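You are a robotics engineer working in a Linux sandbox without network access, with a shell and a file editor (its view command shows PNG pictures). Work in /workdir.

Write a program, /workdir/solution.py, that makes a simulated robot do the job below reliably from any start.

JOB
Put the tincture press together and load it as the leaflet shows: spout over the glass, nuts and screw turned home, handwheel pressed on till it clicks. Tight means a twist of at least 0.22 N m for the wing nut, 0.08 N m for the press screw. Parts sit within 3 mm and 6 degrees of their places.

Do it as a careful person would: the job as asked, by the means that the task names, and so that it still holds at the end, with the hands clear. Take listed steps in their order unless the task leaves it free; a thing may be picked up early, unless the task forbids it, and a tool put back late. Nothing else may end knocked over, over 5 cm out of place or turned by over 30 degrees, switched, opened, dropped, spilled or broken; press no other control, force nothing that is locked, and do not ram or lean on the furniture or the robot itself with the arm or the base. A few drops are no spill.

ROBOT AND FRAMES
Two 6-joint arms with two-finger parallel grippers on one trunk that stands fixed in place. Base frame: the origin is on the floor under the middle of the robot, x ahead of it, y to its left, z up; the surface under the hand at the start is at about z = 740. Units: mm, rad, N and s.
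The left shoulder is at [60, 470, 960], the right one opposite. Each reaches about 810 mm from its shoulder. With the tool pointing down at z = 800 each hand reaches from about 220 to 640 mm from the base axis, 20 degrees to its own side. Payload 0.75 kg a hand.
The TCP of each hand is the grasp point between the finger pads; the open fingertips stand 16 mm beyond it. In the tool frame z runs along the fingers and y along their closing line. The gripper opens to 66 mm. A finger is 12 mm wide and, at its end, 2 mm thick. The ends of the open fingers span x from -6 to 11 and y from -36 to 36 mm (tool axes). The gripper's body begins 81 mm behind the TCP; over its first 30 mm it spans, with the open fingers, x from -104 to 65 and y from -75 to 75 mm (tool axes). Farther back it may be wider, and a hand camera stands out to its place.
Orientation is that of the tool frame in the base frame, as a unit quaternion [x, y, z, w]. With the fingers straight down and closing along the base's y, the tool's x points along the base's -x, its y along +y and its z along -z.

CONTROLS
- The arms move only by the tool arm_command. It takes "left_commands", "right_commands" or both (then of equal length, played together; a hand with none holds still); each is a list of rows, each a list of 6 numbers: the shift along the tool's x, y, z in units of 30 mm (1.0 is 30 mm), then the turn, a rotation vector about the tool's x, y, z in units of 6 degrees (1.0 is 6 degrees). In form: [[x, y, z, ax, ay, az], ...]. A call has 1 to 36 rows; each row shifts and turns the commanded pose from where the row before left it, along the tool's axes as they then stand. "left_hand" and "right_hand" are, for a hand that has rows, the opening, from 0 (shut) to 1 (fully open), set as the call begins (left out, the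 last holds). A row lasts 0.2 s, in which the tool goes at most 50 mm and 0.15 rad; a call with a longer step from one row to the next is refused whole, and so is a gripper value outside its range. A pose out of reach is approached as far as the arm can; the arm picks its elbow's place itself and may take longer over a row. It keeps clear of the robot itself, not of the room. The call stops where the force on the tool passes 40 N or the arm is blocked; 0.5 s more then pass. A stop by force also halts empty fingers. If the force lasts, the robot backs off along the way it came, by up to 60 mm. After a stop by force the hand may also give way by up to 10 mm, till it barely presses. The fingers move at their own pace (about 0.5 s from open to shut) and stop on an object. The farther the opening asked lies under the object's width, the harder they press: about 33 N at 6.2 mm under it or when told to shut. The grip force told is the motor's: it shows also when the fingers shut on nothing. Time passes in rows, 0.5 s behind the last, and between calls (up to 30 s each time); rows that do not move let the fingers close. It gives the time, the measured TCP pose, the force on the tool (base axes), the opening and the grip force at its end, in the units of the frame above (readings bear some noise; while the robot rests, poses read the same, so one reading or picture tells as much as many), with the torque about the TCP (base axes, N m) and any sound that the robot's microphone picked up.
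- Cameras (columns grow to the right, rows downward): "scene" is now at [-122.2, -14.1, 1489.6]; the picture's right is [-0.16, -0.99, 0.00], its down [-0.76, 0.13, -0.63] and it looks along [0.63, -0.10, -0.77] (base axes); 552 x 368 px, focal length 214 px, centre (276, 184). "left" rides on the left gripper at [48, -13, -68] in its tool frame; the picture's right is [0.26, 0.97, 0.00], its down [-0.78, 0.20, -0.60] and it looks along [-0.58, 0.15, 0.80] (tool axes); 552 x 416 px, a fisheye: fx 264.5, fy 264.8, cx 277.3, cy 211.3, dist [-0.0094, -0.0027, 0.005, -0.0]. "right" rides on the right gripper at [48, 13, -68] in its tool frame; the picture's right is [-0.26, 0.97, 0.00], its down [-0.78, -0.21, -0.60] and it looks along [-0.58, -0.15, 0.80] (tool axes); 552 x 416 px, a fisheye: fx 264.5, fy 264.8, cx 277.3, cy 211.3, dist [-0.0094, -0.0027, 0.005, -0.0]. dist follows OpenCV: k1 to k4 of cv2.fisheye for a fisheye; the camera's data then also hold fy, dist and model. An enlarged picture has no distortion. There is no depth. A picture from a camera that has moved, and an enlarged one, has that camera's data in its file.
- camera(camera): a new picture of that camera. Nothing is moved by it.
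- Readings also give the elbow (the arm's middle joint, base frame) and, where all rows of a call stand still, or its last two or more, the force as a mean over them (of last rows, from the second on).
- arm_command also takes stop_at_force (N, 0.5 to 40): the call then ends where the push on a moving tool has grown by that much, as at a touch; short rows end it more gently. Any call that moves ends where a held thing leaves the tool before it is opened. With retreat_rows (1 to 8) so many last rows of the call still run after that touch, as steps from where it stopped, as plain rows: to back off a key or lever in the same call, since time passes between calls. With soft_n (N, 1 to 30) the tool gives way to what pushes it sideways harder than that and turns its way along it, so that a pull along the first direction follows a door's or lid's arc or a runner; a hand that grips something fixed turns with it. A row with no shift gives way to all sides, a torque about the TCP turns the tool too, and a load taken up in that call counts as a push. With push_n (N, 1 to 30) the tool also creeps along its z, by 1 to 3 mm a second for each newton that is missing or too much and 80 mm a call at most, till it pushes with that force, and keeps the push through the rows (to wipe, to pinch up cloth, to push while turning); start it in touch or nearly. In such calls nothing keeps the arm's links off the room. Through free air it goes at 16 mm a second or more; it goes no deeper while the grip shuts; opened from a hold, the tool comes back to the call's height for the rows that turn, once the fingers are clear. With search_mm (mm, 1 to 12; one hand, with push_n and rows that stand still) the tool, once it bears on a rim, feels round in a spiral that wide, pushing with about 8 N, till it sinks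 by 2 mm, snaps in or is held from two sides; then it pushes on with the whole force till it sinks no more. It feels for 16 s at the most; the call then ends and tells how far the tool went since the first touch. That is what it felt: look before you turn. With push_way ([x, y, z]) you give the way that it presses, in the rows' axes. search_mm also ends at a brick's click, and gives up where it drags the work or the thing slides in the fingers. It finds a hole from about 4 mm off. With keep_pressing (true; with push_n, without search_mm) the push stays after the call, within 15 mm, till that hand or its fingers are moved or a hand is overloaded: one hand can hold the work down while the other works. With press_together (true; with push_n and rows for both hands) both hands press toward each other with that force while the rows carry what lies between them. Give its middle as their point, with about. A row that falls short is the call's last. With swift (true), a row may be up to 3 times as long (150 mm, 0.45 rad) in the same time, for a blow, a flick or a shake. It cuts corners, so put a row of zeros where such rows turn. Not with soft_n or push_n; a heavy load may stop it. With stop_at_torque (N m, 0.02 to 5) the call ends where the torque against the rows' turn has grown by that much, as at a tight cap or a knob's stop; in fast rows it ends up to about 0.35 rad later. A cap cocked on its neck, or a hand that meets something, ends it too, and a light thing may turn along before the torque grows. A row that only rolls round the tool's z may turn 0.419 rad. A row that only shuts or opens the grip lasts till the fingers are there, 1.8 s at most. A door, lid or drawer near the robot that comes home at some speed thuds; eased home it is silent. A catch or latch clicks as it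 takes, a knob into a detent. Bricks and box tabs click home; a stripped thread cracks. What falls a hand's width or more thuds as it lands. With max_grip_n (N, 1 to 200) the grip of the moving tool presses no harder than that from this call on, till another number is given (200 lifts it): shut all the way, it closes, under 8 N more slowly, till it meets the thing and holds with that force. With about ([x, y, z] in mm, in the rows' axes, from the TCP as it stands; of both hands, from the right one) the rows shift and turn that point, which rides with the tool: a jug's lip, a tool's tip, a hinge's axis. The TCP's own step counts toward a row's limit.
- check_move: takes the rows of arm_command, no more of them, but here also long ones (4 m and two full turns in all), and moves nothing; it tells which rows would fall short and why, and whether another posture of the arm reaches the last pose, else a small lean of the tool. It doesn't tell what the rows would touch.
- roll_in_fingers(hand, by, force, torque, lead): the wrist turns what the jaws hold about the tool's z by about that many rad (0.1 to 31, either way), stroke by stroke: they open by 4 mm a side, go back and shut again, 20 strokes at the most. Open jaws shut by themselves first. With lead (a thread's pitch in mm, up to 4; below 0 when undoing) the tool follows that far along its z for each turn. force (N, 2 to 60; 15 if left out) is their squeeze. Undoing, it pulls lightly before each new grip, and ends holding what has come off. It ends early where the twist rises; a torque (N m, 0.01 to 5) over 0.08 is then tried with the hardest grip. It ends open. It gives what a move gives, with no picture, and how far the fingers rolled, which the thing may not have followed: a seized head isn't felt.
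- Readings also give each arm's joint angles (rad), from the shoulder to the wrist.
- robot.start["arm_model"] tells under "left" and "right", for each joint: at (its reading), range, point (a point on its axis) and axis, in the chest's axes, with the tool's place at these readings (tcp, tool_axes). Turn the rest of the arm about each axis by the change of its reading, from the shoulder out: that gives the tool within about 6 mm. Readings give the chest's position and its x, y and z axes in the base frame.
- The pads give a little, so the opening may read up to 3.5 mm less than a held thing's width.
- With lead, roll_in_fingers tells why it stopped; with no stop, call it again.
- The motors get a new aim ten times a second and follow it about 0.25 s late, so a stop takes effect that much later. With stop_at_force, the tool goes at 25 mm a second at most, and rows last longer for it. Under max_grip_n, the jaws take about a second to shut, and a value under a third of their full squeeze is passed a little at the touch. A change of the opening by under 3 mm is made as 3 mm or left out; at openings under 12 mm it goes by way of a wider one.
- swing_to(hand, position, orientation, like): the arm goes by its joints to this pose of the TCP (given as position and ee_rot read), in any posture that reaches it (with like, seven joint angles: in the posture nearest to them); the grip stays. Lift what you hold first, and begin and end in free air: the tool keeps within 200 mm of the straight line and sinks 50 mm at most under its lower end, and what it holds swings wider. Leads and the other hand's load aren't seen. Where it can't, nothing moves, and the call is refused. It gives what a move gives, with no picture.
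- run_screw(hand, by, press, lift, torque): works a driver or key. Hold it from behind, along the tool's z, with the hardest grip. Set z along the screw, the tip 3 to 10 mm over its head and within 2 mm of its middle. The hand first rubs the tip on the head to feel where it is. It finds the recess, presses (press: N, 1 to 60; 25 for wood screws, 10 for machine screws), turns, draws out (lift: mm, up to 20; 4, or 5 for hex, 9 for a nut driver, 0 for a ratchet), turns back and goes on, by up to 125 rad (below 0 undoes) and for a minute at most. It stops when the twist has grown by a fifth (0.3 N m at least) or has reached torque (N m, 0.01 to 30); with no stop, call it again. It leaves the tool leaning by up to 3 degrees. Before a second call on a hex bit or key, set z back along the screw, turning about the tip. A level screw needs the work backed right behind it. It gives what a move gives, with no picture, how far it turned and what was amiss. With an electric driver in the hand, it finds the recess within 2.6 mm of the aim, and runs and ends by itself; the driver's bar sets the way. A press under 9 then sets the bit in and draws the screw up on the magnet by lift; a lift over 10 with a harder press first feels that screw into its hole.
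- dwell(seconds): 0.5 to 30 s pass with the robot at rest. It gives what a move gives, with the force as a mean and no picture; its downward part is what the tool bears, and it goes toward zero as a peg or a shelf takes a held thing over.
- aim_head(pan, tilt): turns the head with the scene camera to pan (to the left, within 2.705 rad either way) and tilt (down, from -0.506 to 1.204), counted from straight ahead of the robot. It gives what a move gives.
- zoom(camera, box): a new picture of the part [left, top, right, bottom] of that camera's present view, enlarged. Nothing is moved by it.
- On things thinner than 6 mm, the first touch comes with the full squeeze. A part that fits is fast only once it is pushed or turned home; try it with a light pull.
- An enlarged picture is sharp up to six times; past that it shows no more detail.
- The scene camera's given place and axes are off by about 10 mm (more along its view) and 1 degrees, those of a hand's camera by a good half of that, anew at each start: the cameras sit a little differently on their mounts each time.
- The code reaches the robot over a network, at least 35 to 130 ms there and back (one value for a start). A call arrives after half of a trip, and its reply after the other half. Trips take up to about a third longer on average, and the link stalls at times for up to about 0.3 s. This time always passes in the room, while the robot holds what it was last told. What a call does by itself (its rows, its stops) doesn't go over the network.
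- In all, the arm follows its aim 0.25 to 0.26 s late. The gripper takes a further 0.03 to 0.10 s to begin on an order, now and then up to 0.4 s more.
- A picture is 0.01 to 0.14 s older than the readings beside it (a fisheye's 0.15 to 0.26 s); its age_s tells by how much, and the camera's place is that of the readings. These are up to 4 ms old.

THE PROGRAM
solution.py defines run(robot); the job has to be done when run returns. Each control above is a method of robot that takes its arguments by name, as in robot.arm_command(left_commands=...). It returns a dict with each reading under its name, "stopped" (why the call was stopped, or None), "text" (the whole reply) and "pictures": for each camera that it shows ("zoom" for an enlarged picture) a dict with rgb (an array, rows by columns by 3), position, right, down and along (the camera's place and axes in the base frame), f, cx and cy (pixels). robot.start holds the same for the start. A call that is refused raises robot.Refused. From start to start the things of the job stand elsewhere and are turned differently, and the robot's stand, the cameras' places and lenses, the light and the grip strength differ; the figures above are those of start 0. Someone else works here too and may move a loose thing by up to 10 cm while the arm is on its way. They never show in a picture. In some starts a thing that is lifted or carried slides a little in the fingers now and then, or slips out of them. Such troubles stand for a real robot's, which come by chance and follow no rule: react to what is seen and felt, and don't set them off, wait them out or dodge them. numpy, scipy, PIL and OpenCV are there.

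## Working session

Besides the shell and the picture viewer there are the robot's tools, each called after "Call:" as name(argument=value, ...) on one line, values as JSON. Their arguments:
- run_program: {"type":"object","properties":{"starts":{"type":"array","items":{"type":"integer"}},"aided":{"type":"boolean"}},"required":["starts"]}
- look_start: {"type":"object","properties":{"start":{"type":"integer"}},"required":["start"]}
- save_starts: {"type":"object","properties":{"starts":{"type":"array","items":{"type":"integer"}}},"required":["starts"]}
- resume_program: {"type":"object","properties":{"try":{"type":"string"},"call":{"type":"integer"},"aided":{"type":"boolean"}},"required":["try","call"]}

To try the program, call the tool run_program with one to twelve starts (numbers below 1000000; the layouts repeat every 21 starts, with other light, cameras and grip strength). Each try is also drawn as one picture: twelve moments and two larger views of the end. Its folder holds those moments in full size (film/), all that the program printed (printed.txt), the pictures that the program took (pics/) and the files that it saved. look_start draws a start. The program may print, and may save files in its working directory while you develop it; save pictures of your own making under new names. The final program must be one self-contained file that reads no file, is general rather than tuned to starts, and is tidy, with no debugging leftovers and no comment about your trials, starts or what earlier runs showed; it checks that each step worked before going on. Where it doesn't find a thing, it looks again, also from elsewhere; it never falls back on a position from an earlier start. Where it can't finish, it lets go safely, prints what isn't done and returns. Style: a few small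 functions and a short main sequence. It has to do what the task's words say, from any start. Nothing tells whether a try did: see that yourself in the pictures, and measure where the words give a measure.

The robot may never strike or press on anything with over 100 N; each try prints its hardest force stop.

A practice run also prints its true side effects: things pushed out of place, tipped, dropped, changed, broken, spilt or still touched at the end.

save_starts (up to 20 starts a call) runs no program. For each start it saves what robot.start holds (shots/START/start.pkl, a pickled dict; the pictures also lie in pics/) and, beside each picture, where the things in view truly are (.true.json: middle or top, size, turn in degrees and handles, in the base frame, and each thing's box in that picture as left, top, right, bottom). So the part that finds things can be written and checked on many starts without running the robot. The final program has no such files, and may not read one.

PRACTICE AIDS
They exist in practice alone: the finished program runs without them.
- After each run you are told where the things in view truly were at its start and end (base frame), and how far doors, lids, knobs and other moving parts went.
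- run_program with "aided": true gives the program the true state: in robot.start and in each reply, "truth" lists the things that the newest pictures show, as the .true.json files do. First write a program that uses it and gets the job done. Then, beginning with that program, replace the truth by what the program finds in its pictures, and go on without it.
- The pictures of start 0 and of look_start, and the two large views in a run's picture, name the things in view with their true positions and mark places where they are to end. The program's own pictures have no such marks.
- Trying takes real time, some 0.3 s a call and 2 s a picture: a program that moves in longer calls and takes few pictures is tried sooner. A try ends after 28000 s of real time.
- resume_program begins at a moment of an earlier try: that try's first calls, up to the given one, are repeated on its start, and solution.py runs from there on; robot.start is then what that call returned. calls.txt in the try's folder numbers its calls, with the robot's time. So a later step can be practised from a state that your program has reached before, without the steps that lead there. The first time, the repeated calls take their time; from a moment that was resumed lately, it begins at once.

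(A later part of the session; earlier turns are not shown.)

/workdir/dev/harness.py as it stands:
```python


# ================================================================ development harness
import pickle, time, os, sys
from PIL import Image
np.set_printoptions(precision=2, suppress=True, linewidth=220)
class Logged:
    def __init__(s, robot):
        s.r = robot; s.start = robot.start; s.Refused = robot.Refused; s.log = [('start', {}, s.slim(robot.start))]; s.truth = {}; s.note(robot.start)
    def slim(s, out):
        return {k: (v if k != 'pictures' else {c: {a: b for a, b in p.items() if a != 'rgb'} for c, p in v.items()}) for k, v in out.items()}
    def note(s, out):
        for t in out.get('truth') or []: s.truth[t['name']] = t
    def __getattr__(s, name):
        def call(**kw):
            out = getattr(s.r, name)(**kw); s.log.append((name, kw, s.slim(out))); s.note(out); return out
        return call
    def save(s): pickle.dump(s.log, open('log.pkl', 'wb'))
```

View /workdir/pics/a.png

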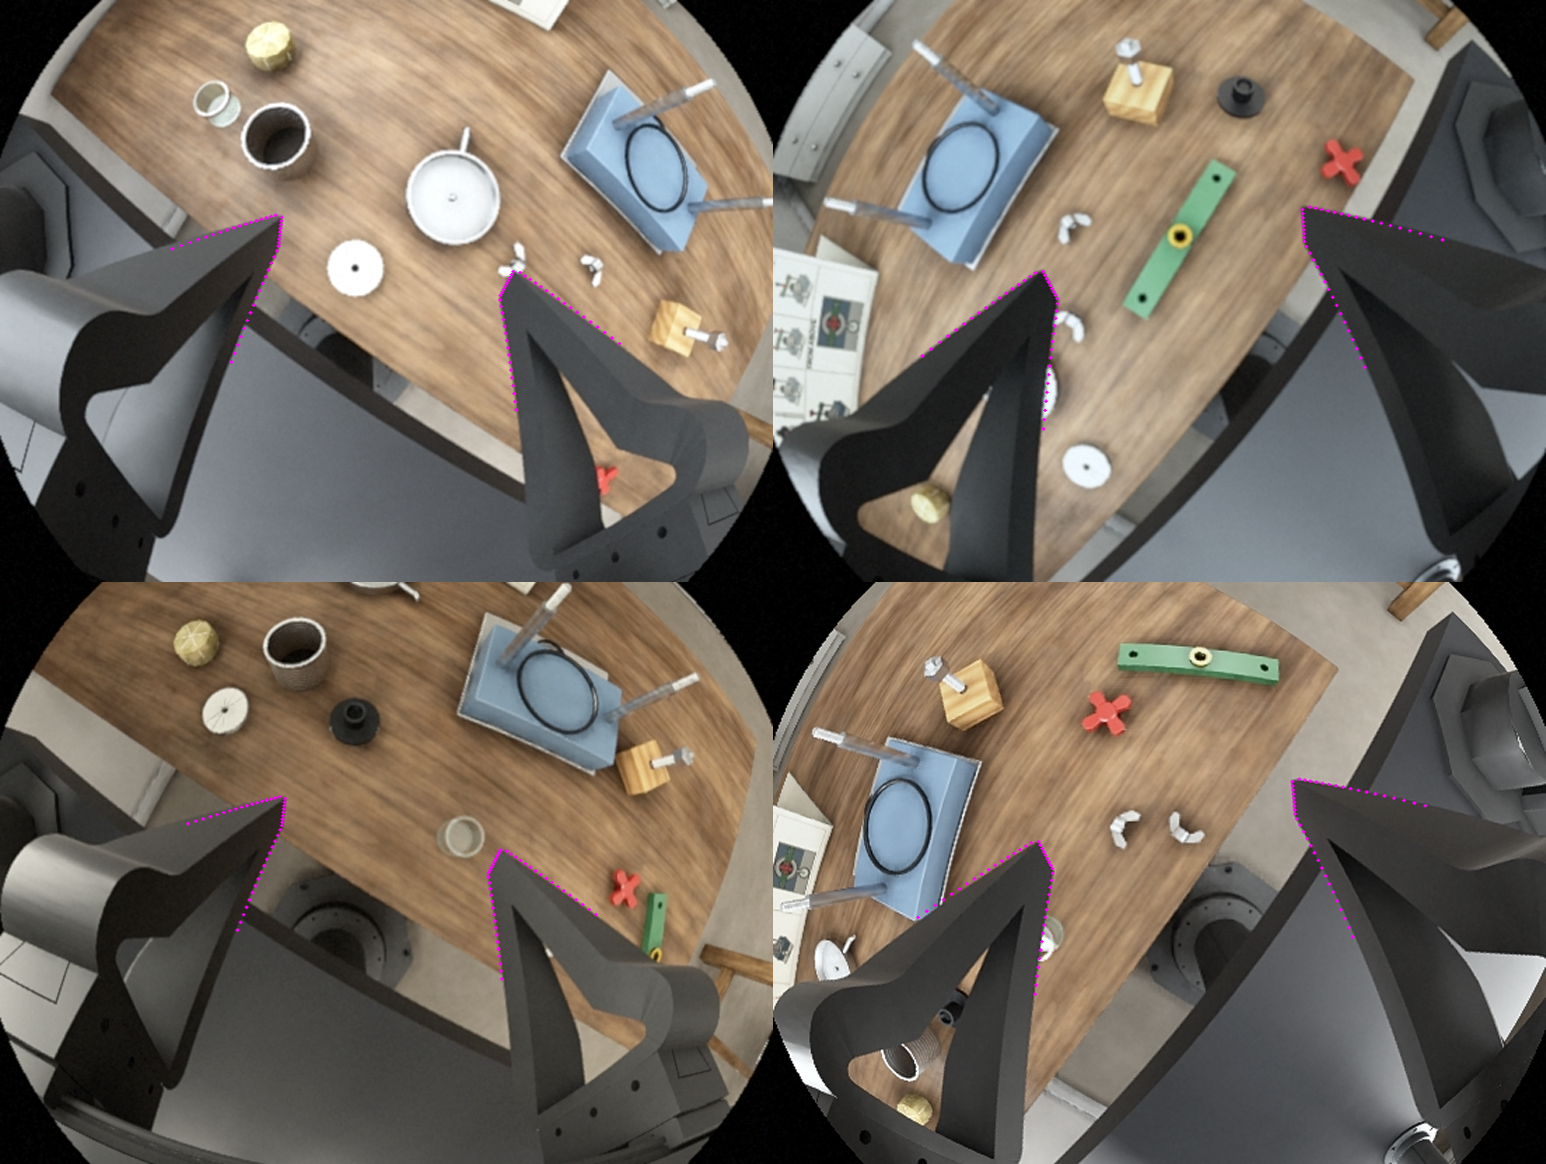

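```bash
cd /workdir && cat build.sh && wc -l src/*.py dev/*.py && cat src/1_geometry.py src/2_arm.py src/3_camera.py
```

```text
#!/bin/bash
# build.sh [dev files...] : joins the modules (and any development tail) into solution.py
cd /workdir; cat src/*.py > solution.py
if [ $# -gt 0 ]; then cat dev/harness.py >> solution.py; for f in "$@"; do cat dev/$f >> solution.py; done; fi
python3 -c "import solution" && wc -l solution.py
   70 src/1_geometry.py
  134 src/2_arm.py
   24 src/3_camera.py
  208 src/4_shapes.py
  159 src/5_vision.py
   35 dev/cal6.py
   56 dev/data.py
   50 dev/dims.py
   18 dev/e1.py
   33 dev/e2.py
   34 dev/e3.py
   13 dev/e4.py
   23 dev/e5.py
   34 dev/e6.py
   23 dev/e6b.py
   27 dev/e7.py
   21 dev/fake.py
   18 dev/harness.py
   27 dev/kin.py
   52 dev/lib0.py
   19 dev/m0.py
   20 dev/m1.py
   82 dev/m2.py
   36 dev/m3.py
   16 dev/m4.py
   29 dev/m5.py
   14 dev/m6.py
   10 dev/m7.py
   14 dev/t1.py
   18 dev/t2.py
   12 dev/t3.py
   13 dev/t4.py
   92 dev/vis.py
   35 dev/x1.py
 1469 total
"""Assemble and load the tincture press with two camera-guided arms.

Lengths are in mm and angles in rad. Poses are 4 x 4 matrices, or stacks of them.
"""
from dataclasses import dataclass, field

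import cv2
import numpy as np
from numpy.linalg import inv, norm
from scipy.ndimage import gaussian_filter1d
from scipy.optimize import least_squares
from scipy.spatial import ConvexHull
from scipy.spatial.transform import Rotation

TABLE = 740.0
PI = np.pi
RANDOM = np.random.default_rng(0)


class Setback(Exception):
    """A step did not work; it may after another look."""


# ---------------------------------------------------------------- geometry

def pose(x=0, y=0, z=0, yaw=0, pitch=0, roll=0):
    """A shift followed by turns about z, y and x. Arrays give a stack of poses."""
    v = np.stack(np.broadcast_arrays(x, y, z, yaw, pitch, roll), -1).astype(float)
    T = np.zeros(v.shape[:-1] + (4, 4))
    turns = Rotation.from_euler("ZYX", v.reshape(-1, 6)[:, 3:]).as_matrix()
    T[..., :3, :3] = turns.reshape(v.shape[:-1] + (3, 3))
    T[..., :3, 3], T[..., 3, 3] = v[..., :3], 1
    return T


def twist(v):
    """The pose of a shift and a rotation vector."""
    v = np.asarray(v, float)
    T = np.zeros(v.shape[:-1] + (4, 4))
    T[..., :3, :3] = Rotation.from_rotvec(v[..., 3:]).as_matrix()
    T[..., :3, 3], T[..., 3, 3] = v[..., :3], 1
    return T


def untwist(T):
    return np.concatenate([T[..., :3, 3], Rotation.from_matrix(T[..., :3, :3]).as_rotvec()], -1)


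def place(T, points):
    """Points of shape (n, 3), taken through one pose or a stack of them."""
    return points @ np.swapaxes(T[..., :3, :3], -1, -2) + T[..., None, :3, 3]


def mesh(*axes):
    """Every combination of the values, as one flat array for each axis."""
    return [a.ravel() for a in np.meshgrid(*axes, indexing="ij")]


def around(n):
    return np.arange(n) * 2 * PI / n


def heading(T):
    return np.arctan2(T[..., 1, 0], T[..., 0, 0])


def lean(T):
    return np.arccos(np.clip(T[..., 2, 2], -1, 1))


# ---------------------------------------------------------------- arms

UPPER_ARM, CROOK, FOREARM, HAND, FINGERTIP, WIDEST = 305.86, 0.196, 300.0, 199.75, 16.0, 66.0
LOWEST_JOINTS = np.array([-2.2, -1.5, 0.5, -1.4, 0.3, -2.98])
HIGHEST_JOINTS = np.array([2.2, 1.17, 2.95, 1.4, 2.12, 2.98])


class Arm:
    """One arm with its camera. Joints and poses are true ones: the readings plus the calibration."""

    def __init__(self, robot, name):
        self.robot, self.name, self.side = robot, name, 1 if name == "right" else -1
        self.shoulder = np.array([60, -470 * self.side, 960.0])
        self.offsets, self.mount_error = np.zeros(6), np.zeros(6)
        self.sag, self.play, self.way = np.zeros(6), np.ones(6), np.zeros(6)
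        self.take(robot.start)
        self.aim = self.read - self.lag(self.read, 0)
        self.lens = Lens(robot.start["pictures"][name])
        self.mount = inv(self.forward(self.read)) @ self.lens.given

    def take(self, reply):
        self.read = np.array(reply[self.name + "_joint angles"])[[0, 1, 3, 4, 5, 6]]
        self.gap = reply[self.name + "_finger_gap"]
        self.force = np.array(reply[self.name + "_force"])
        self.torque = np.array(reply[self.name + "_torque"])
        self.reply = reply

    @property
    def joints(self):
        return self.read + self.offsets

    @property
    def tool(self):
        return self.forward(self.joints)

    @property
    def camera(self):
        """The camera's pose in the tool's frame."""
        return twist(self.mount_error) @ self.mount

    def elbow(self, q):
        return (pose(*self.shoulder, self.side * q[..., 0], q[..., 1] + CROOK)
                @ pose(z=UPPER_ARM, pitch=q[..., 2] - CROOK))

    def forward(self, q):
        return (self.elbow(q) @ pose(z=FOREARM, yaw=self.side * q[..., 3], pitch=q[..., 4])
                @ pose(z=HAND, yaw=self.side * q[..., 5]))

    def inverse(self, T):
        wrist = T[..., :3, 3] - HAND * T[..., :3, 2] - self.shoulder
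        far, waist = norm(wrist, axis=-1), np.arctan2(wrist[..., 1], wrist[..., 0])
        bend = np.arccos(np.clip((far**2 - UPPER_ARM**2 - FOREARM**2) / (2 * UPPER_ARM * FOREARM), -1, 1))
        upper = np.arccos(wrist[..., 2] / far) - np.arctan2(FOREARM * np.sin(bend), UPPER_ARM + FOREARM * np.cos(bend))
        M = np.swapaxes(pose(yaw=waist, pitch=upper + bend), -1, -2) @ T
        return np.stack([self.side * waist, upper - CROOK, bend + CROOK,
                         self.side * np.arctan2(M[..., 1, 2], M[..., 0, 2]), lean(M),
                         self.side * np.arctan2(M[..., 2, 1], -M[..., 2, 0])], -1)

    def allows(self, q, spare=0.0):
        read = q - self.offsets
        return np.all((read > LOWEST_JOINTS + spare) & (read < HIGHEST_JOINTS - spare), -1)

    def half_play(self, q):
        load = 0.011 * np.sin(np.clip(q[..., 1] + CROOK, 0, None))
        return np.array([6, 4.5, 12, 7, 7, 7]) * 1e-3 + np.multiply.outer(load, [0, 1, 0, 0, 0, 0])

    def lag(self, q, way):
        """How far the readings rest from the aim after the joints came along the given way (+1 or -1)."""
        half = self.half_play(q)
        return self.sag + half * [0, 1, 1, 0, 0, 0] + [0, 0.003, 0, 0, 0, 0] - half * self.play * way

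    def send(self, rows, opening=None, **options):
        """Play rows of [shift, turn]; whether they ran to their end."""
        scaled = (np.asarray(rows) / np.repeat([30, np.radians(6)], 3)).tolist()
        if opening is not None:
            options[self.name + "_hand"] = float(np.clip(opening / WIDEST, 0, 1))
        for first in range(0, len(scaled), 36):
            self.take(self.robot.arm_command(**{self.name + "_commands": scaled[first:first + 36]}, **options))
            if self.reply["stopped"]:
                self.aim = self.read - self.lag(self.read, 0)
                return False
        return True

    def steer(self, aims, step, turn=0.13, **options):
        """Move the aim along a path of joint angles, starting and ending gently."""
        aims = np.vstack([self.aim, aims])
        aims = resample(aims, np.arange(len(aims)), np.linspace(0, len(aims) - 1, 8 * len(aims) - 7))
        moves = steps(self.forward(aims))
        cost = np.r_[0, np.cumsum(np.maximum(norm(moves[:, :3], axis=1) / step, norm(moves[:, 3:], axis=1) / turn))]
        ramp = np.arange(int(cost[-1] * 1.05) + 3)
        pace = np.minimum(np.minimum(ramp + 1, ramp[::-1] + 0.5), 2)
        aims = resample(aims, cost, np.r_[0, np.cumsum(pace)] / pace.sum() * cost[-1])
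        self.aim = aims[-1]
        return self.send(np.vstack([steps(self.forward(aims)), np.zeros(6)]), **options)

    def follow(self, path, step=40, free=True, **options):
        """Run through true joint angles, taking up the joints' play; in free air, learn that play."""
        path = np.vstack([self.joints, path]) - self.offsets
        aims = []
        for here, there in zip(path, path[1:]):
            self.way = np.where(abs(there - here) > 8e-4, np.sign(there - here), self.way)
            aims += [here - self.lag(here, self.way), there - self.lag(there, self.way)]
        arrived = self.steer(aims, step, **options)
        if arrived and free:
            miss = np.clip(self.read - path[-1], -0.02, 0.02)
            self.sag += 0.5 * miss
            self.play = np.clip(self.play - 0.1 * miss * self.way / self.half_play(self.read), 0.3, 2)
        return arrived

    def line(self, goal):
        """Joint angles along the straight line from the tool's pose to the goal."""
        here = self.tool
        move = untwist(inv(here) @ goal)
        count = int(max(norm(move[:3]) / 15, norm(move[3:]) / 0.15)) + 1
        return self.inverse(here @ twist(np.outer(np.arange(1, count + 1) / count, move)))

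    def glide(self, goal, step=15, **options):
        path = self.line(goal)
        if not self.allows(path, -0.04).all():
            raise Setback(f"the {self.name} arm is at the end of its reach")
        return self.follow(path, step, **options)

    def grip(self, opening, force=200):
        return self.send(np.zeros((3, 6)), opening, max_grip_n=force)


def steps(poses):
    return untwist(inv(poses[:-1]) @ poses[1:])


def resample(path, marks, wanted):
    return np.stack([np.interp(wanted, marks, column) for column in path.T], -1)


# ---------------------------------------------------------------- cameras

class Lens:
    """The projection of one picture, fisheye or not, and the camera's pose as the robot gives it."""

    def __init__(self, picture):
        self.focal = np.array([picture["f"], picture.get("fy", picture["f"])])
        self.centre = np.array([picture["cx"], picture["cy"]]) - 0.5
        self.size = np.array(picture["rgb"].shape[1::-1])
        self.bulge = picture["dist"] if picture.get("model") == "fisheye" else None
        axes = Rotation.from_matrix(np.transpose([picture[k] for k in ("right", "down", "along")]))
        self.given = twist(np.r_[picture["position"], axes.as_rotvec()])

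    def project(self, X):
        if self.bulge is None:
            return self.centre + self.focal * X[..., :2] / np.maximum(X[..., 2:], 1e-3)
        off = np.hypot(X[..., :1], X[..., 1:2]) + 1e-9
        angle = np.minimum(np.arctan2(off, X[..., 2:]), 1.6)
        return self.centre + self.focal * X[..., :2] * angle * np.polyval([*self.bulge[::-1], 1], angle**2) / off

    def shows(self, pixels, margin=3):
        return np.all((pixels >= margin) & (pixels < self.size - 1 - margin), -1)
```

```bash
cd /workdir && cat src/4_shapes.py src/5_vision.py
```

```text
# ---------------------------------------------------------------- shapes

def circle(r, z, x=0, y=0, n=48):
    return np.c_[x + r * np.cos(around(n)), y + r * np.sin(around(n)), np.full(n, z)]


def rectangle(x0, x1, y0, y1, z):
    return np.array([(x0, y0, z), (x1, y0, z), (x1, y1, z), (x0, y1, z)], float)


def prism(outline, other_z):
    return np.vstack([outline, outline * [1, 1, 0] + [0, 0, other_z]])


def cylinder(r, z0, z1, x=0, y=0):
    return prism(circle(r, z0, x, y, 20), z1)


def edge(corners, closed=True, far_side=False):
    """Rows of point, direction and a flag for edges that only show where they face away from the eye."""
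    corners = np.array(corners, float)
    corners = np.vstack([corners, corners[:1]]) if closed else corners
    marks = np.r_[0, np.cumsum(norm(np.diff(corners, axis=0), axis=1))]
    count = int(2.6 * np.sqrt(marks[-1])) + 1
    wanted = (np.arange(count) + 0.5) / count * marks[-1]
    points = resample(corners, marks, wanted)
    along = resample(corners, marks, wanted + 0.01) - points
    return np.c_[points, along / norm(along, axis=1)[:, None], np.full(count, far_side)]


class Solid:
    """A convex body, with a convex hollow if it has one."""

    def __init__(self, corners, hollow=None):
        self.corners, self.hollow = np.array(corners, float), None if hollow is None else Solid(hollow)
        self.faces = np.unique(ConvexHull(self.corners).equations.round(4), axis=0)

    def span(self, points, eye, grow):
        """The stretch of each line from a point (0) to the eye (1) that lies inside."""
        room = grow - self.faces[:, 3] - points @ self.faces[:, :3].T
        rate = (eye - points) @ self.faces[:, :3].T + 1e-9
        return (np.where(rate < 0, room / rate, 0).max(1).clip(0, None),
                np.where(rate > 0, room / rate, 1).min(1).clip(None, 1))

    def hides(self, points, eye, grow=-0.4):
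        enter, leave = self.span(points, eye, grow)
        if self.hollow is None:
            return enter < leave
        first, last = self.hollow.span(points, eye, -grow)
        return (enter < leave) & ((first > enter) | (last < leave))


def tube(outer, inner, z0, z1, floor=None, y=0):
    return Solid(cylinder(outer, z0, z1, 0, y), cylinder(inner, z0 - 1 if floor is None else floor, z1 + 1, 0, y))


def grasps(x, y, z, yaws, floor, width, opening, cost=0.0, tilts=(0, 0.2, 0.4, 0.6, 0.8)):
    """Rows of tool pose, width, opening and cost for grasps at a point, with the fingertips above a floor."""
    yaw, tilt = mesh(yaws, np.unique(np.r_[tilts, np.negative(tilts)]))
    depth = np.minimum((z - floor - 6 * abs(np.sin(tilt))) / np.cos(tilt), 12)
    tools = pose(z=z, yaw=yaw) @ pose(x, y, pitch=PI + tilt) @ pose(x=-abs(tilt) * 2, z=depth - FINGERTIP)
    return np.c_[untwist(tools), np.tile([width, opening], (len(yaw), 1)), cost + 12 * abs(tilt)]


@dataclass
class Shape:
    """What a part looks like and how it is held. Its origin is the middle of its underside."""
    name: str
    colour: str
    solids: list
    edges: list
    rounds: list = field(default_factory=list)      # radius, from z, to z, x, y of upright cylinders
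    grasps: list = field(default_factory=list)
    turns: int = 0                                  # its symmetry about z; 0 for a round part
    rests: list = field(default_factory=lambda: [np.eye(4)])
    squeeze: float = 200

    def __post_init__(self):
        self.edges = np.vstack(self.edges)
        self.corners = np.vstack([solid.corners for solid in self.solids])
        self.grasps = np.vstack(self.grasps + [np.zeros((0, 9))])
        self.height = self.corners[:, 2].max()
        self.radius = norm(self.corners[:, :2], axis=1).max()

    def yaws(self, step):
        """The turns about z that look different."""
        return np.arange(0, 2 * PI / self.turns - 1e-6, step) if self.turns else np.zeros(1)

    def outline(self, eye):
        """The points and directions of the edges that an eye in the shape's frame sees."""
        rows = [self.edges]
        for r, z0, z1, x, y in self.rounds:
            towards = eye[:2] - [x, y]
            for side in (-1, 1):
                a = np.arctan2(towards[1], towards[0]) + side * np.arccos(r / max(norm(towards), r))
                rows.append(edge([(x + r * np.cos(a), y + r * np.sin(a), z) for z in (z0, z1)], False))
        rows = np.vstack(rows)
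        faces_eye = np.sum((eye - rows[:, :3]) * np.cross(rows[:, 3:6], [0, 0, 1]), 1) > 0
        rows = rows[~(faces_eye & (rows[:, 6] > 0))]
        rows = rows[~self.hides(rows[:, :3], eye)]
        return rows[:, :3], rows[:, 3:6]

    def hides(self, points, eye, grow=-0.4):
        return np.any([solid.hides(points, eye, grow) for solid in self.solids], 0)


def rim_edges(outer, inner, z0, z1, y):
    return [edge(circle(outer, z0, 0, y)), edge(circle(outer, z1, 0, y), far_side=True),
            edge(circle(inner, z0, 0, y)), edge(circle(inner, z1, 0, y)[::-1], far_side=True)]


AXIS_Y, GLASS_Y, POSTS = 26.8, -57.6, (-75, 75)
BLOCK = rectangle(-93.8, 93.8, -30, 83.4, 53.9)
WING = np.array([(8.3, 0, 2), (12, 0, 4), (20, 0, 12), (20, 0, 21), (14, 0, 22), (7, 0, 12)])
WINGS = [WING * [side, 1, 1] for side in (-1, 1)]
SPOKE = np.array([(11, -6, 19), (23, -8, 19), (29, -4.5, 19), (29, 4.5, 19), (23, 8, 19), (11, 6, 19)], float)
SPOKES = place(pose(yaw=around(4)), SPOKE)
HEXAGON = place(pose(yaw=PI / 6), circle(12.7, 102, n=6))
ANY_WAY = around(24)

BASE = Shape(
    "base", "blue", turns=1,
    solids=[Solid(prism(BLOCK, 6)), Solid(prism(rectangle(-100, 100, -86, 86, 6), 0))]
    + [Solid(cylinder(r, 55, top, x, AXIS_Y)) for x in POSTS for r, top in ((7, 175), (4, 209))]
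    + [tube(55.3, 50.5, 55, 59, y=AXIS_Y), tube(25.5, 21.7, 7, 10.5, y=GLASS_Y)],
    edges=[edge(BLOCK), edge(BLOCK * [1, 1, 0] + [0, 0, 8.5]), edge(rectangle(-100, 100, -86, 86, 6))]
    + [edge([corner, corner * [1, 1, 0] + [0, 0, 8]], False) for corner in BLOCK]
    + rim_edges(55.3, 50.5, 55.5, 59.3, AXIS_Y) + rim_edges(25.5, 21.8, 7.4, 10.8, GLASS_Y)
    + [edge(circle(r, z, x, AXIS_Y)) for x in POSTS for r, z in ((7, 55), (7, 175), (3, 209))],
    rounds=[(r, z0, z1, x, AXIS_Y) for x in POSTS for r, z0, z1 in ((7, 55, 175), (4, 175, 207))])
GLASS = Shape(
    "glass", "clear", squeeze=15,
    solids=[Solid(cylinder(21, 0, 44), cylinder(21.5, -1, 45))],
    edges=[edge(circle(21, 44)), edge(circle(18.5, 44)), edge(circle(20, 0))], rounds=[(20.5, 2, 42, 0, 0)],
    grasps=[grasps(0, 0, 33, ANY_WAY, 23, 42, 62)])
PAN = Shape(
    "pan", "bright", turns=1,
    solids=[Solid(cylinder(50, 0, 3)), tube(50, 46.2, 3, 18), Solid(cylinder(3.7, 3, 13)),
            Solid(prism(rectangle(-3.5, 3.5, -84, -50, 10), 3))],
    edges=[edge(circle(50, 18)), edge(circle(46.2, 18)), edge(circle(2.2, 14))]
    + [edge([(x, -52, 7), (x, -80, 7)], False) for x in (-3.5, 3.5)],
    grasps=[grasps(0, side * 48, 13, ANY_WAY[np.cos(ANY_WAY) * side > -0.9], 6.5, 4, 22) for side in (-1, 1)])
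DISC = Shape(
    "disc", "bright",
    solids=[tube(29, 4.2, 0, 10)],
    edges=[edge(circle(29, 9)), edge(circle(29, 0)), edge(circle(4.2, 10))],
    grasps=[grasps(0, 0, 7, ANY_WAY, 2, 58, 66)])
SLEEVE = Shape(
    "sleeve", "bright",
    solids=[tube(33, 29.5, 0, 65)],
    edges=[edge(circle(33, 65)), edge(circle(30, 64.5))], rounds=[(33, 2, 63, 0, 0)],
    grasps=[grasps(0, side * 31.3, 57, ANY_WAY, 45, 3.5, 22) for side in (-1, 1)])
BUNDLE = Shape(
    "bundle", "herb", squeeze=5,
    solids=[Solid(cylinder(26, 0, 40))],
    edges=[edge(circle(24.5, 40)), edge(circle(24.5, 0))], rounds=[(26.5, 8, 32, 0, 0)],
    grasps=[grasps(0, 0, 32, ANY_WAY, 24, 53, 66)])
PLATE = Shape(
    "plate", "dark",
    solids=[Solid(cylinder(29, 0, 7)), Solid(cylinder(12, 7, 34))],
    edges=[edge(circle(29, 7)), edge(circle(29, 0)), edge(circle(12, 34)), edge(circle(9.1, 34))],
    rounds=[(12, 8, 33, 0, 0)],
    grasps=[grasps(0, 0, 27, ANY_WAY, 17, 24, 46)])
BAR = Shape(
    "crossbar", "green", turns=2,
    solids=[Solid(prism(rectangle(-92, 92, -15, 15, 16), 0)), Solid(cylinder(12, 16, 22))],
    edges=[edge(rectangle(-92, 92, -15, 15, 16)), edge(rectangle(-92, 92, -15, 15, 0)),
           edge(circle(12, 22)), edge(circle(7.3, 22)), edge(circle(12, 16))]
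    + [edge(circle(r, z, x)) for x in POSTS for r, z in ((5.5, 16), (4.5, 15))],
    grasps=[grasps(0, 0, 10, around(2), 3, 30, 54)])
NUT = Shape(
    "wing nut", "bright", turns=2, rests=[pose(z=8.3, roll=PI / 2) @ pose(z=-11), np.eye(4)],
    solids=[Solid(cylinder(8.3, 0, 12))] + [Solid(np.vstack([w + [0, 1.75, 0], w - [0, 1.75, 0]])) for w in WINGS],
    edges=[edge(circle(8.3, 12)), edge(circle(8.3, 0)), edge(circle(4.7, 12))]
    + [edge(w + [0, y, 0], False) for w in WINGS for y in (-1.75, 1.75)],
    rounds=[(8.3, 0, 12, 0, 0)],
    grasps=[grasps(0, 0, 8, around(2), 2.5, 16.6, 40, tilts=[0])])
SCREW = Shape(
    "press screw", "bright", turns=2,
    solids=[Solid(prism(HEXAGON, 86)), Solid(prism(rectangle(-4, 4, -4, 4, 110), 102)),
            Solid(cylinder(5.8, 42, 86)), Solid(cylinder(4.5, 0, 42))],
    edges=[edge(HEXAGON), edge(HEXAGON - [0, 0, 16]), edge(rectangle(-4, 4, -4, 4, 109)),
           edge(rectangle(-3, 3, -3, 3, 110)), edge(rectangle(-4, 4, -4, 4, 102))]
    + [edge([corner, corner - [0, 0, 16]], False) for corner in HEXAGON],
    rounds=[(5.6, 43, 85, 0, 0), (4.5, 2, 41, 0, 0)],
    grasps=[grasps(0, 0, 96, around(6) + PI / 2, 87, 22, 44)])
WHEEL = Shape(
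    "handwheel", "red", turns=4,
    solids=[Solid(cylinder(11, 0, 20))] + [Solid(prism(spoke, 9)) for spoke in SPOKES],
    edges=[edge(circle(10, 20)), edge(circle(11, 0))]
    + [edge(spoke - [0, 0, 1], False, True) for spoke in SPOKES] + [edge(spoke - [0, 0, 10], False) for spoke in SPOKES],
    grasps=[grasps(0, 0, 14, around(4), 7, 58, 66)])
HOLDER = Shape(
    "holder", "pine", turns=4,
    solids=[Solid(prism(rectangle(-30, 30, -30, 30, 40), 0))],
    edges=[edge(rectangle(-30, 30, -30, 30, 40)), edge(rectangle(-30, 30, -30, 30, 0))]
    + [edge([corner, corner - [0, 0, 40]], False) for corner in rectangle(-30, 30, -30, 30, 40)])

FINGER = np.array([(x, y, z) for z, xs, ys in ((12, (-2.5, 7.7), (0, 1.5)), (-45, (-24, 24), (4, 22)),
                                               (-52, (-28, 28), (4, 28)), (-75, (-22, 22), (5, 29)))
                   for x in xs for y in ys], float)
FINGERS = [Solid(FINGER * [1, side, 1]) for side in (-1, 1)]
FINGER_LINE = np.array([(-14.5, 2.7, -22), (-2.5, 0, 12), (7.7, 0, 11.7), (7.7, 1.2, 11.7), (17.3, 12, -27)])
OPEN_FINGERS = Shape(
    "fingers", "dark", solids=[Solid(cylinder(1, 0, 1))],
    edges=[edge((FINGER_LINE[k:k + 2] + [0, WIDEST / 2, 0]) * [1, side, 1], False) for k in (0, 1, 3) for side in (-1, 1)])


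# ---------------------------------------------------------------- seeing

class View(Lens):
    """One picture from a hand camera."""

    def __init__(self, arm, picture):
        super().__init__(picture)
        self.arm, self.read, self.gap = arm, arm.read, arm.gap
        self.in_tool = inv(arm.forward(self.read)) @ self.given
        self.rgb = picture["rgb"].astype(np.float32) / 255
        self.blurred, self.maps = {}, {}

    def pose_for(self, offsets, mount_error):
        return self.arm.forward(self.read + offsets) @ twist(mount_error) @ self.in_tool

    @property
    def pose(self):
        return self.pose_for(self.arm.offsets, self.arm.mount_error)

    @property
    def tool(self):
        return self.pose @ inv(self.arm.camera)

    def clear(self, X, grow=1.0):
        """Which points of the camera's frame are in the picture and not behind a finger."""
        seen = self.shows(self.project(X)) & (X[:, 2] > 0.55 * norm(X, axis=1))
        for side, finger in zip((-1, 1), FINGERS):
            to_finger = pose(y=-side * self.gap / 2) @ self.arm.camera
            seen &= ~finger.hides(place(to_finger, X), to_finger[:3, 3], grow)
        return seen

    def outline(self, shape, T, others=()):
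        """Visible edge points of a shape at T, in its own frame, with their pixels and normals."""
        to_camera = inv(self.pose) @ T
        eye = inv(to_camera)[:3, 3]
        points, along = shape.outline(eye)
        seen = self.clear(place(to_camera, points)) | (shape is OPEN_FINGERS)
        for other, at in others:
            to_other = inv(at) @ T
            seen &= ~other.hides(place(to_other, points), place(to_other, eye[None])[0], 0.2)
        points, along = points[seen], along[seen]
        pixels = self.project(place(to_camera, points))
        run = self.project(place(to_camera, points + 0.1 * along)) - pixels
        return points, pixels, run[:, ::-1] * [1, -1] / (norm(run, axis=1)[:, None] + 1e-9)

    def scale(self, T):
        return self.focal[0] / norm(T[:3, 3] - self.pose[:3, 3])

    def smooth(self, size):
        if size not in self.blurred:
            self.blurred[size] = cv2.GaussianBlur(np.sqrt(self.rgb + 0.01), (0, 0), 0.7 * size)
        return self.blurred[size]

    def edge_maps(self, spread):
        """For eight directions, how strong an edge lies within `spread` pixels."""
        if spread not in self.maps:
            dx, dy = (cv2.Scharr(self.smooth(1), cv2.CV_32F, *d) / 32 for d in ((1, 0), (0, 1)))
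            xx, xy, yy = (np.einsum("ijk,ijk->ij", a, b) for a, b in ((dx, dx), (dx, dy), (dy, dy)))
            maps = []
            for c, s in zip(np.cos(around(16)[:8]), np.sin(around(16)[:8])):
                along = (c * c * xx + 2 * c * s * xy + s * s * yy) / (xx + yy + 1e-9)
                strength = np.clip(np.sqrt(xx + yy) * 20 - 0.2, 0, 1) * along**4
                strength = cv2.dilate(strength.astype(np.float32), np.ones((spread | 1, spread | 1)))
                maps.append(np.pad(cv2.GaussianBlur(strength, (0, 0), spread / 2)[1:-1, 1:-1], 1))
            self.maps[spread] = np.array(maps)
        return self.maps[spread]

    def edge_merit(self, shape, T, moves, blur, others):
        """For each of the poses T @ moves, how much of the shape's outline the picture shows."""
        points, _, normals = (a[::2] for a in self.outline(shape, T, others))
        maps = self.edge_maps(2 ** int(np.log2(np.clip(blur * self.scale(T), 1, 32)) + 0.5))
        pixels = self.project(place(inv(self.pose) @ T @ moves, points))
        u, v = np.moveaxis(np.clip(pixels + 0.5, 0, self.size - 1).astype(int), -1, 0)
        direction = np.round(np.arctan2(normals[:, 1], normals[:, 0]) * 8 / PI).astype(int) % 8
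        return maps[direction, v, u].sum(1)

    def nearest_edges(self, pixels, normals, window):
        """The distance along each normal to the likeliest edge within the window, and whether there is one."""
        size = 2 ** int(np.log2(max(window / 3, 1)))
        offs = np.arange(-window - size, window + size + 0.01, size / 2)
        across = normals[:, None, ::-1] * [1, -1]
        line = pixels[:, None] + offs[:, None] * normals[:, None]
        colours = sum(sample(self.smooth(size), line + k * size * across) for k in (-1.5, 0, 1.5)) / 3
        slope = norm(gaussian_filter1d(colours, 1.0, axis=1, order=1, mode="nearest"), axis=2) * 1.15
        before, peak, after = slope[:, :-2], slope[:, 1:-1], slope[:, 2:]
        merit = ((peak >= before) & (peak > after)) * np.minimum(peak, 0.06) * np.exp(-1.4 * (offs[1:-1] / window) ** 2)
        best = np.arange(len(pixels)), merit.argmax(1)
        shift = (before[best] - after[best]) / (before[best] - 2 * peak[best] + after[best] - 1e-9)
        return offs[1:-1][best[1]] + size / 4 * np.clip(shift, -1, 1), (merit[best] > 0) & (peak[best] > 0.011)


def sample(image, pixels):
    return cv2.remap(image, pixels.astype(np.float32), None, cv2.INTER_LINEAR, borderMode=cv2.BORDER_REPLICATE)


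def search(views, shape, T, doubt, others=()):
    """The pose within about `doubt` of T whose edges the pictures show best, by narrowing random trials."""
    doubt = np.array(doubt, float)
    middle, trials = pose(z=shape.height / 2), np.vstack([np.zeros(6), RANDOM.normal(size=(4000, 6))])
    for blur in np.geomspace(max(doubt[:3].max() / 2.5, 1), 0.7, 7):
        moves = middle @ twist(trials * doubt) @ inv(middle)
        merit = sum(view.edge_merit(shape, T @ moves[0], inv(moves[0]) @ moves, blur, others) for view in views)
        best = trials[np.argsort(-merit * np.exp(-0.005 * np.sum(trials**2, 1)))[:30]]
        scatter = RANDOM.multivariate_normal(np.zeros(6), 0.3 * np.cov(best.T), 1200)
        trials = np.vstack([best, np.tile(best, (40, 1)) + scatter])
    return T @ middle @ twist(best[0] * doubt) @ inv(middle)


def fit(views, shape, T, doubt, windows=(4, 2.5, 1.5, 1, 0.6, 0.6), others=()):
    """Draw the pose T onto the edges in the pictures, moving it by about `doubt` along and about its own axes.

    Gives the pose and the share of the visible edges that were found there.
    """
    start, support = T, 0.0
    for window in windows:
        stiffness = np.diag(1 / (np.array(doubt) + 1e-6) ** 2)
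        pull, hits = -stiffness @ untwist(inv(start) @ T), []
        for view in views:
            points, pixels, normals = view.outline(shape, T, others)
            if len(points) < 8:
                continue
            reach = max(window * view.scale(T), 2)
            offs, found = view.nearest_edges(pixels, normals, reach)
            moved = view.project(place(inv(view.pose) @ T @ twist(1e-4 * np.eye(6)), points))
            rates = np.sum((moved - pixels) * normals, -1) / 1e-4
            weights = found / (1 + (offs / (0.4 * reach)) ** 2) ** 2 / (0.7 * reach) ** 2
            stiffness += rates * weights @ rates.T
            pull += rates @ (weights * offs)
            hits += list(found & (abs(offs) < 0.5 * reach))
        T = T @ twist(np.linalg.solve(stiffness, pull))
        support = np.sum(hits) / max(len(hits), 30)
    return T, support


def calibrate(arms, sightings, bases):
    """Find the joint offsets, camera mounts and base poses that explain where the cameras saw the base.

    A sighting is a view, the base's pose in its camera's frame and that pose's number in `bases`.
    """
    def misses(x):
        frames = pose(x[24::3], x[25::3], TABLE, x[26::3]) @ pose(0, AXIS_Y, 100)
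        out = []
        for arm, values in zip(arms, x[:24].reshape(2, 12)):
            out.append(values / np.repeat([0.015, 0.04, 6, 0.006], 3))
            own = [(v.read, v.in_tool @ seen @ pose(0, AXIS_Y, 100), n) for v, seen, n in sightings if v.arm is arm]
            if own:
                read, seen, number = map(np.array, zip(*own))
                found = arm.forward(read + values[:6]) @ twist(values[6:]) @ seen
                out.append((untwist(inv(frames[number]) @ found) / np.repeat([0.7, 0.0025], 3)).ravel())
        return np.concatenate(out)

    start = np.concatenate([np.r_[arm.offsets, arm.mount_error] for arm in arms]
                           + [(*T[:2, 3], heading(T)) for T in bases])
    x = least_squares(misses, start, loss="soft_l1", f_scale=2, x_scale="jac", ftol=1e-5).x
    for arm, values in zip(arms, x[:24].reshape(2, 12)):
        arm.offsets, arm.mount_error = values[:6], values[6:]
    bases[:] = pose(x[24::3], x[25::3], TABLE, x[26::3])
```

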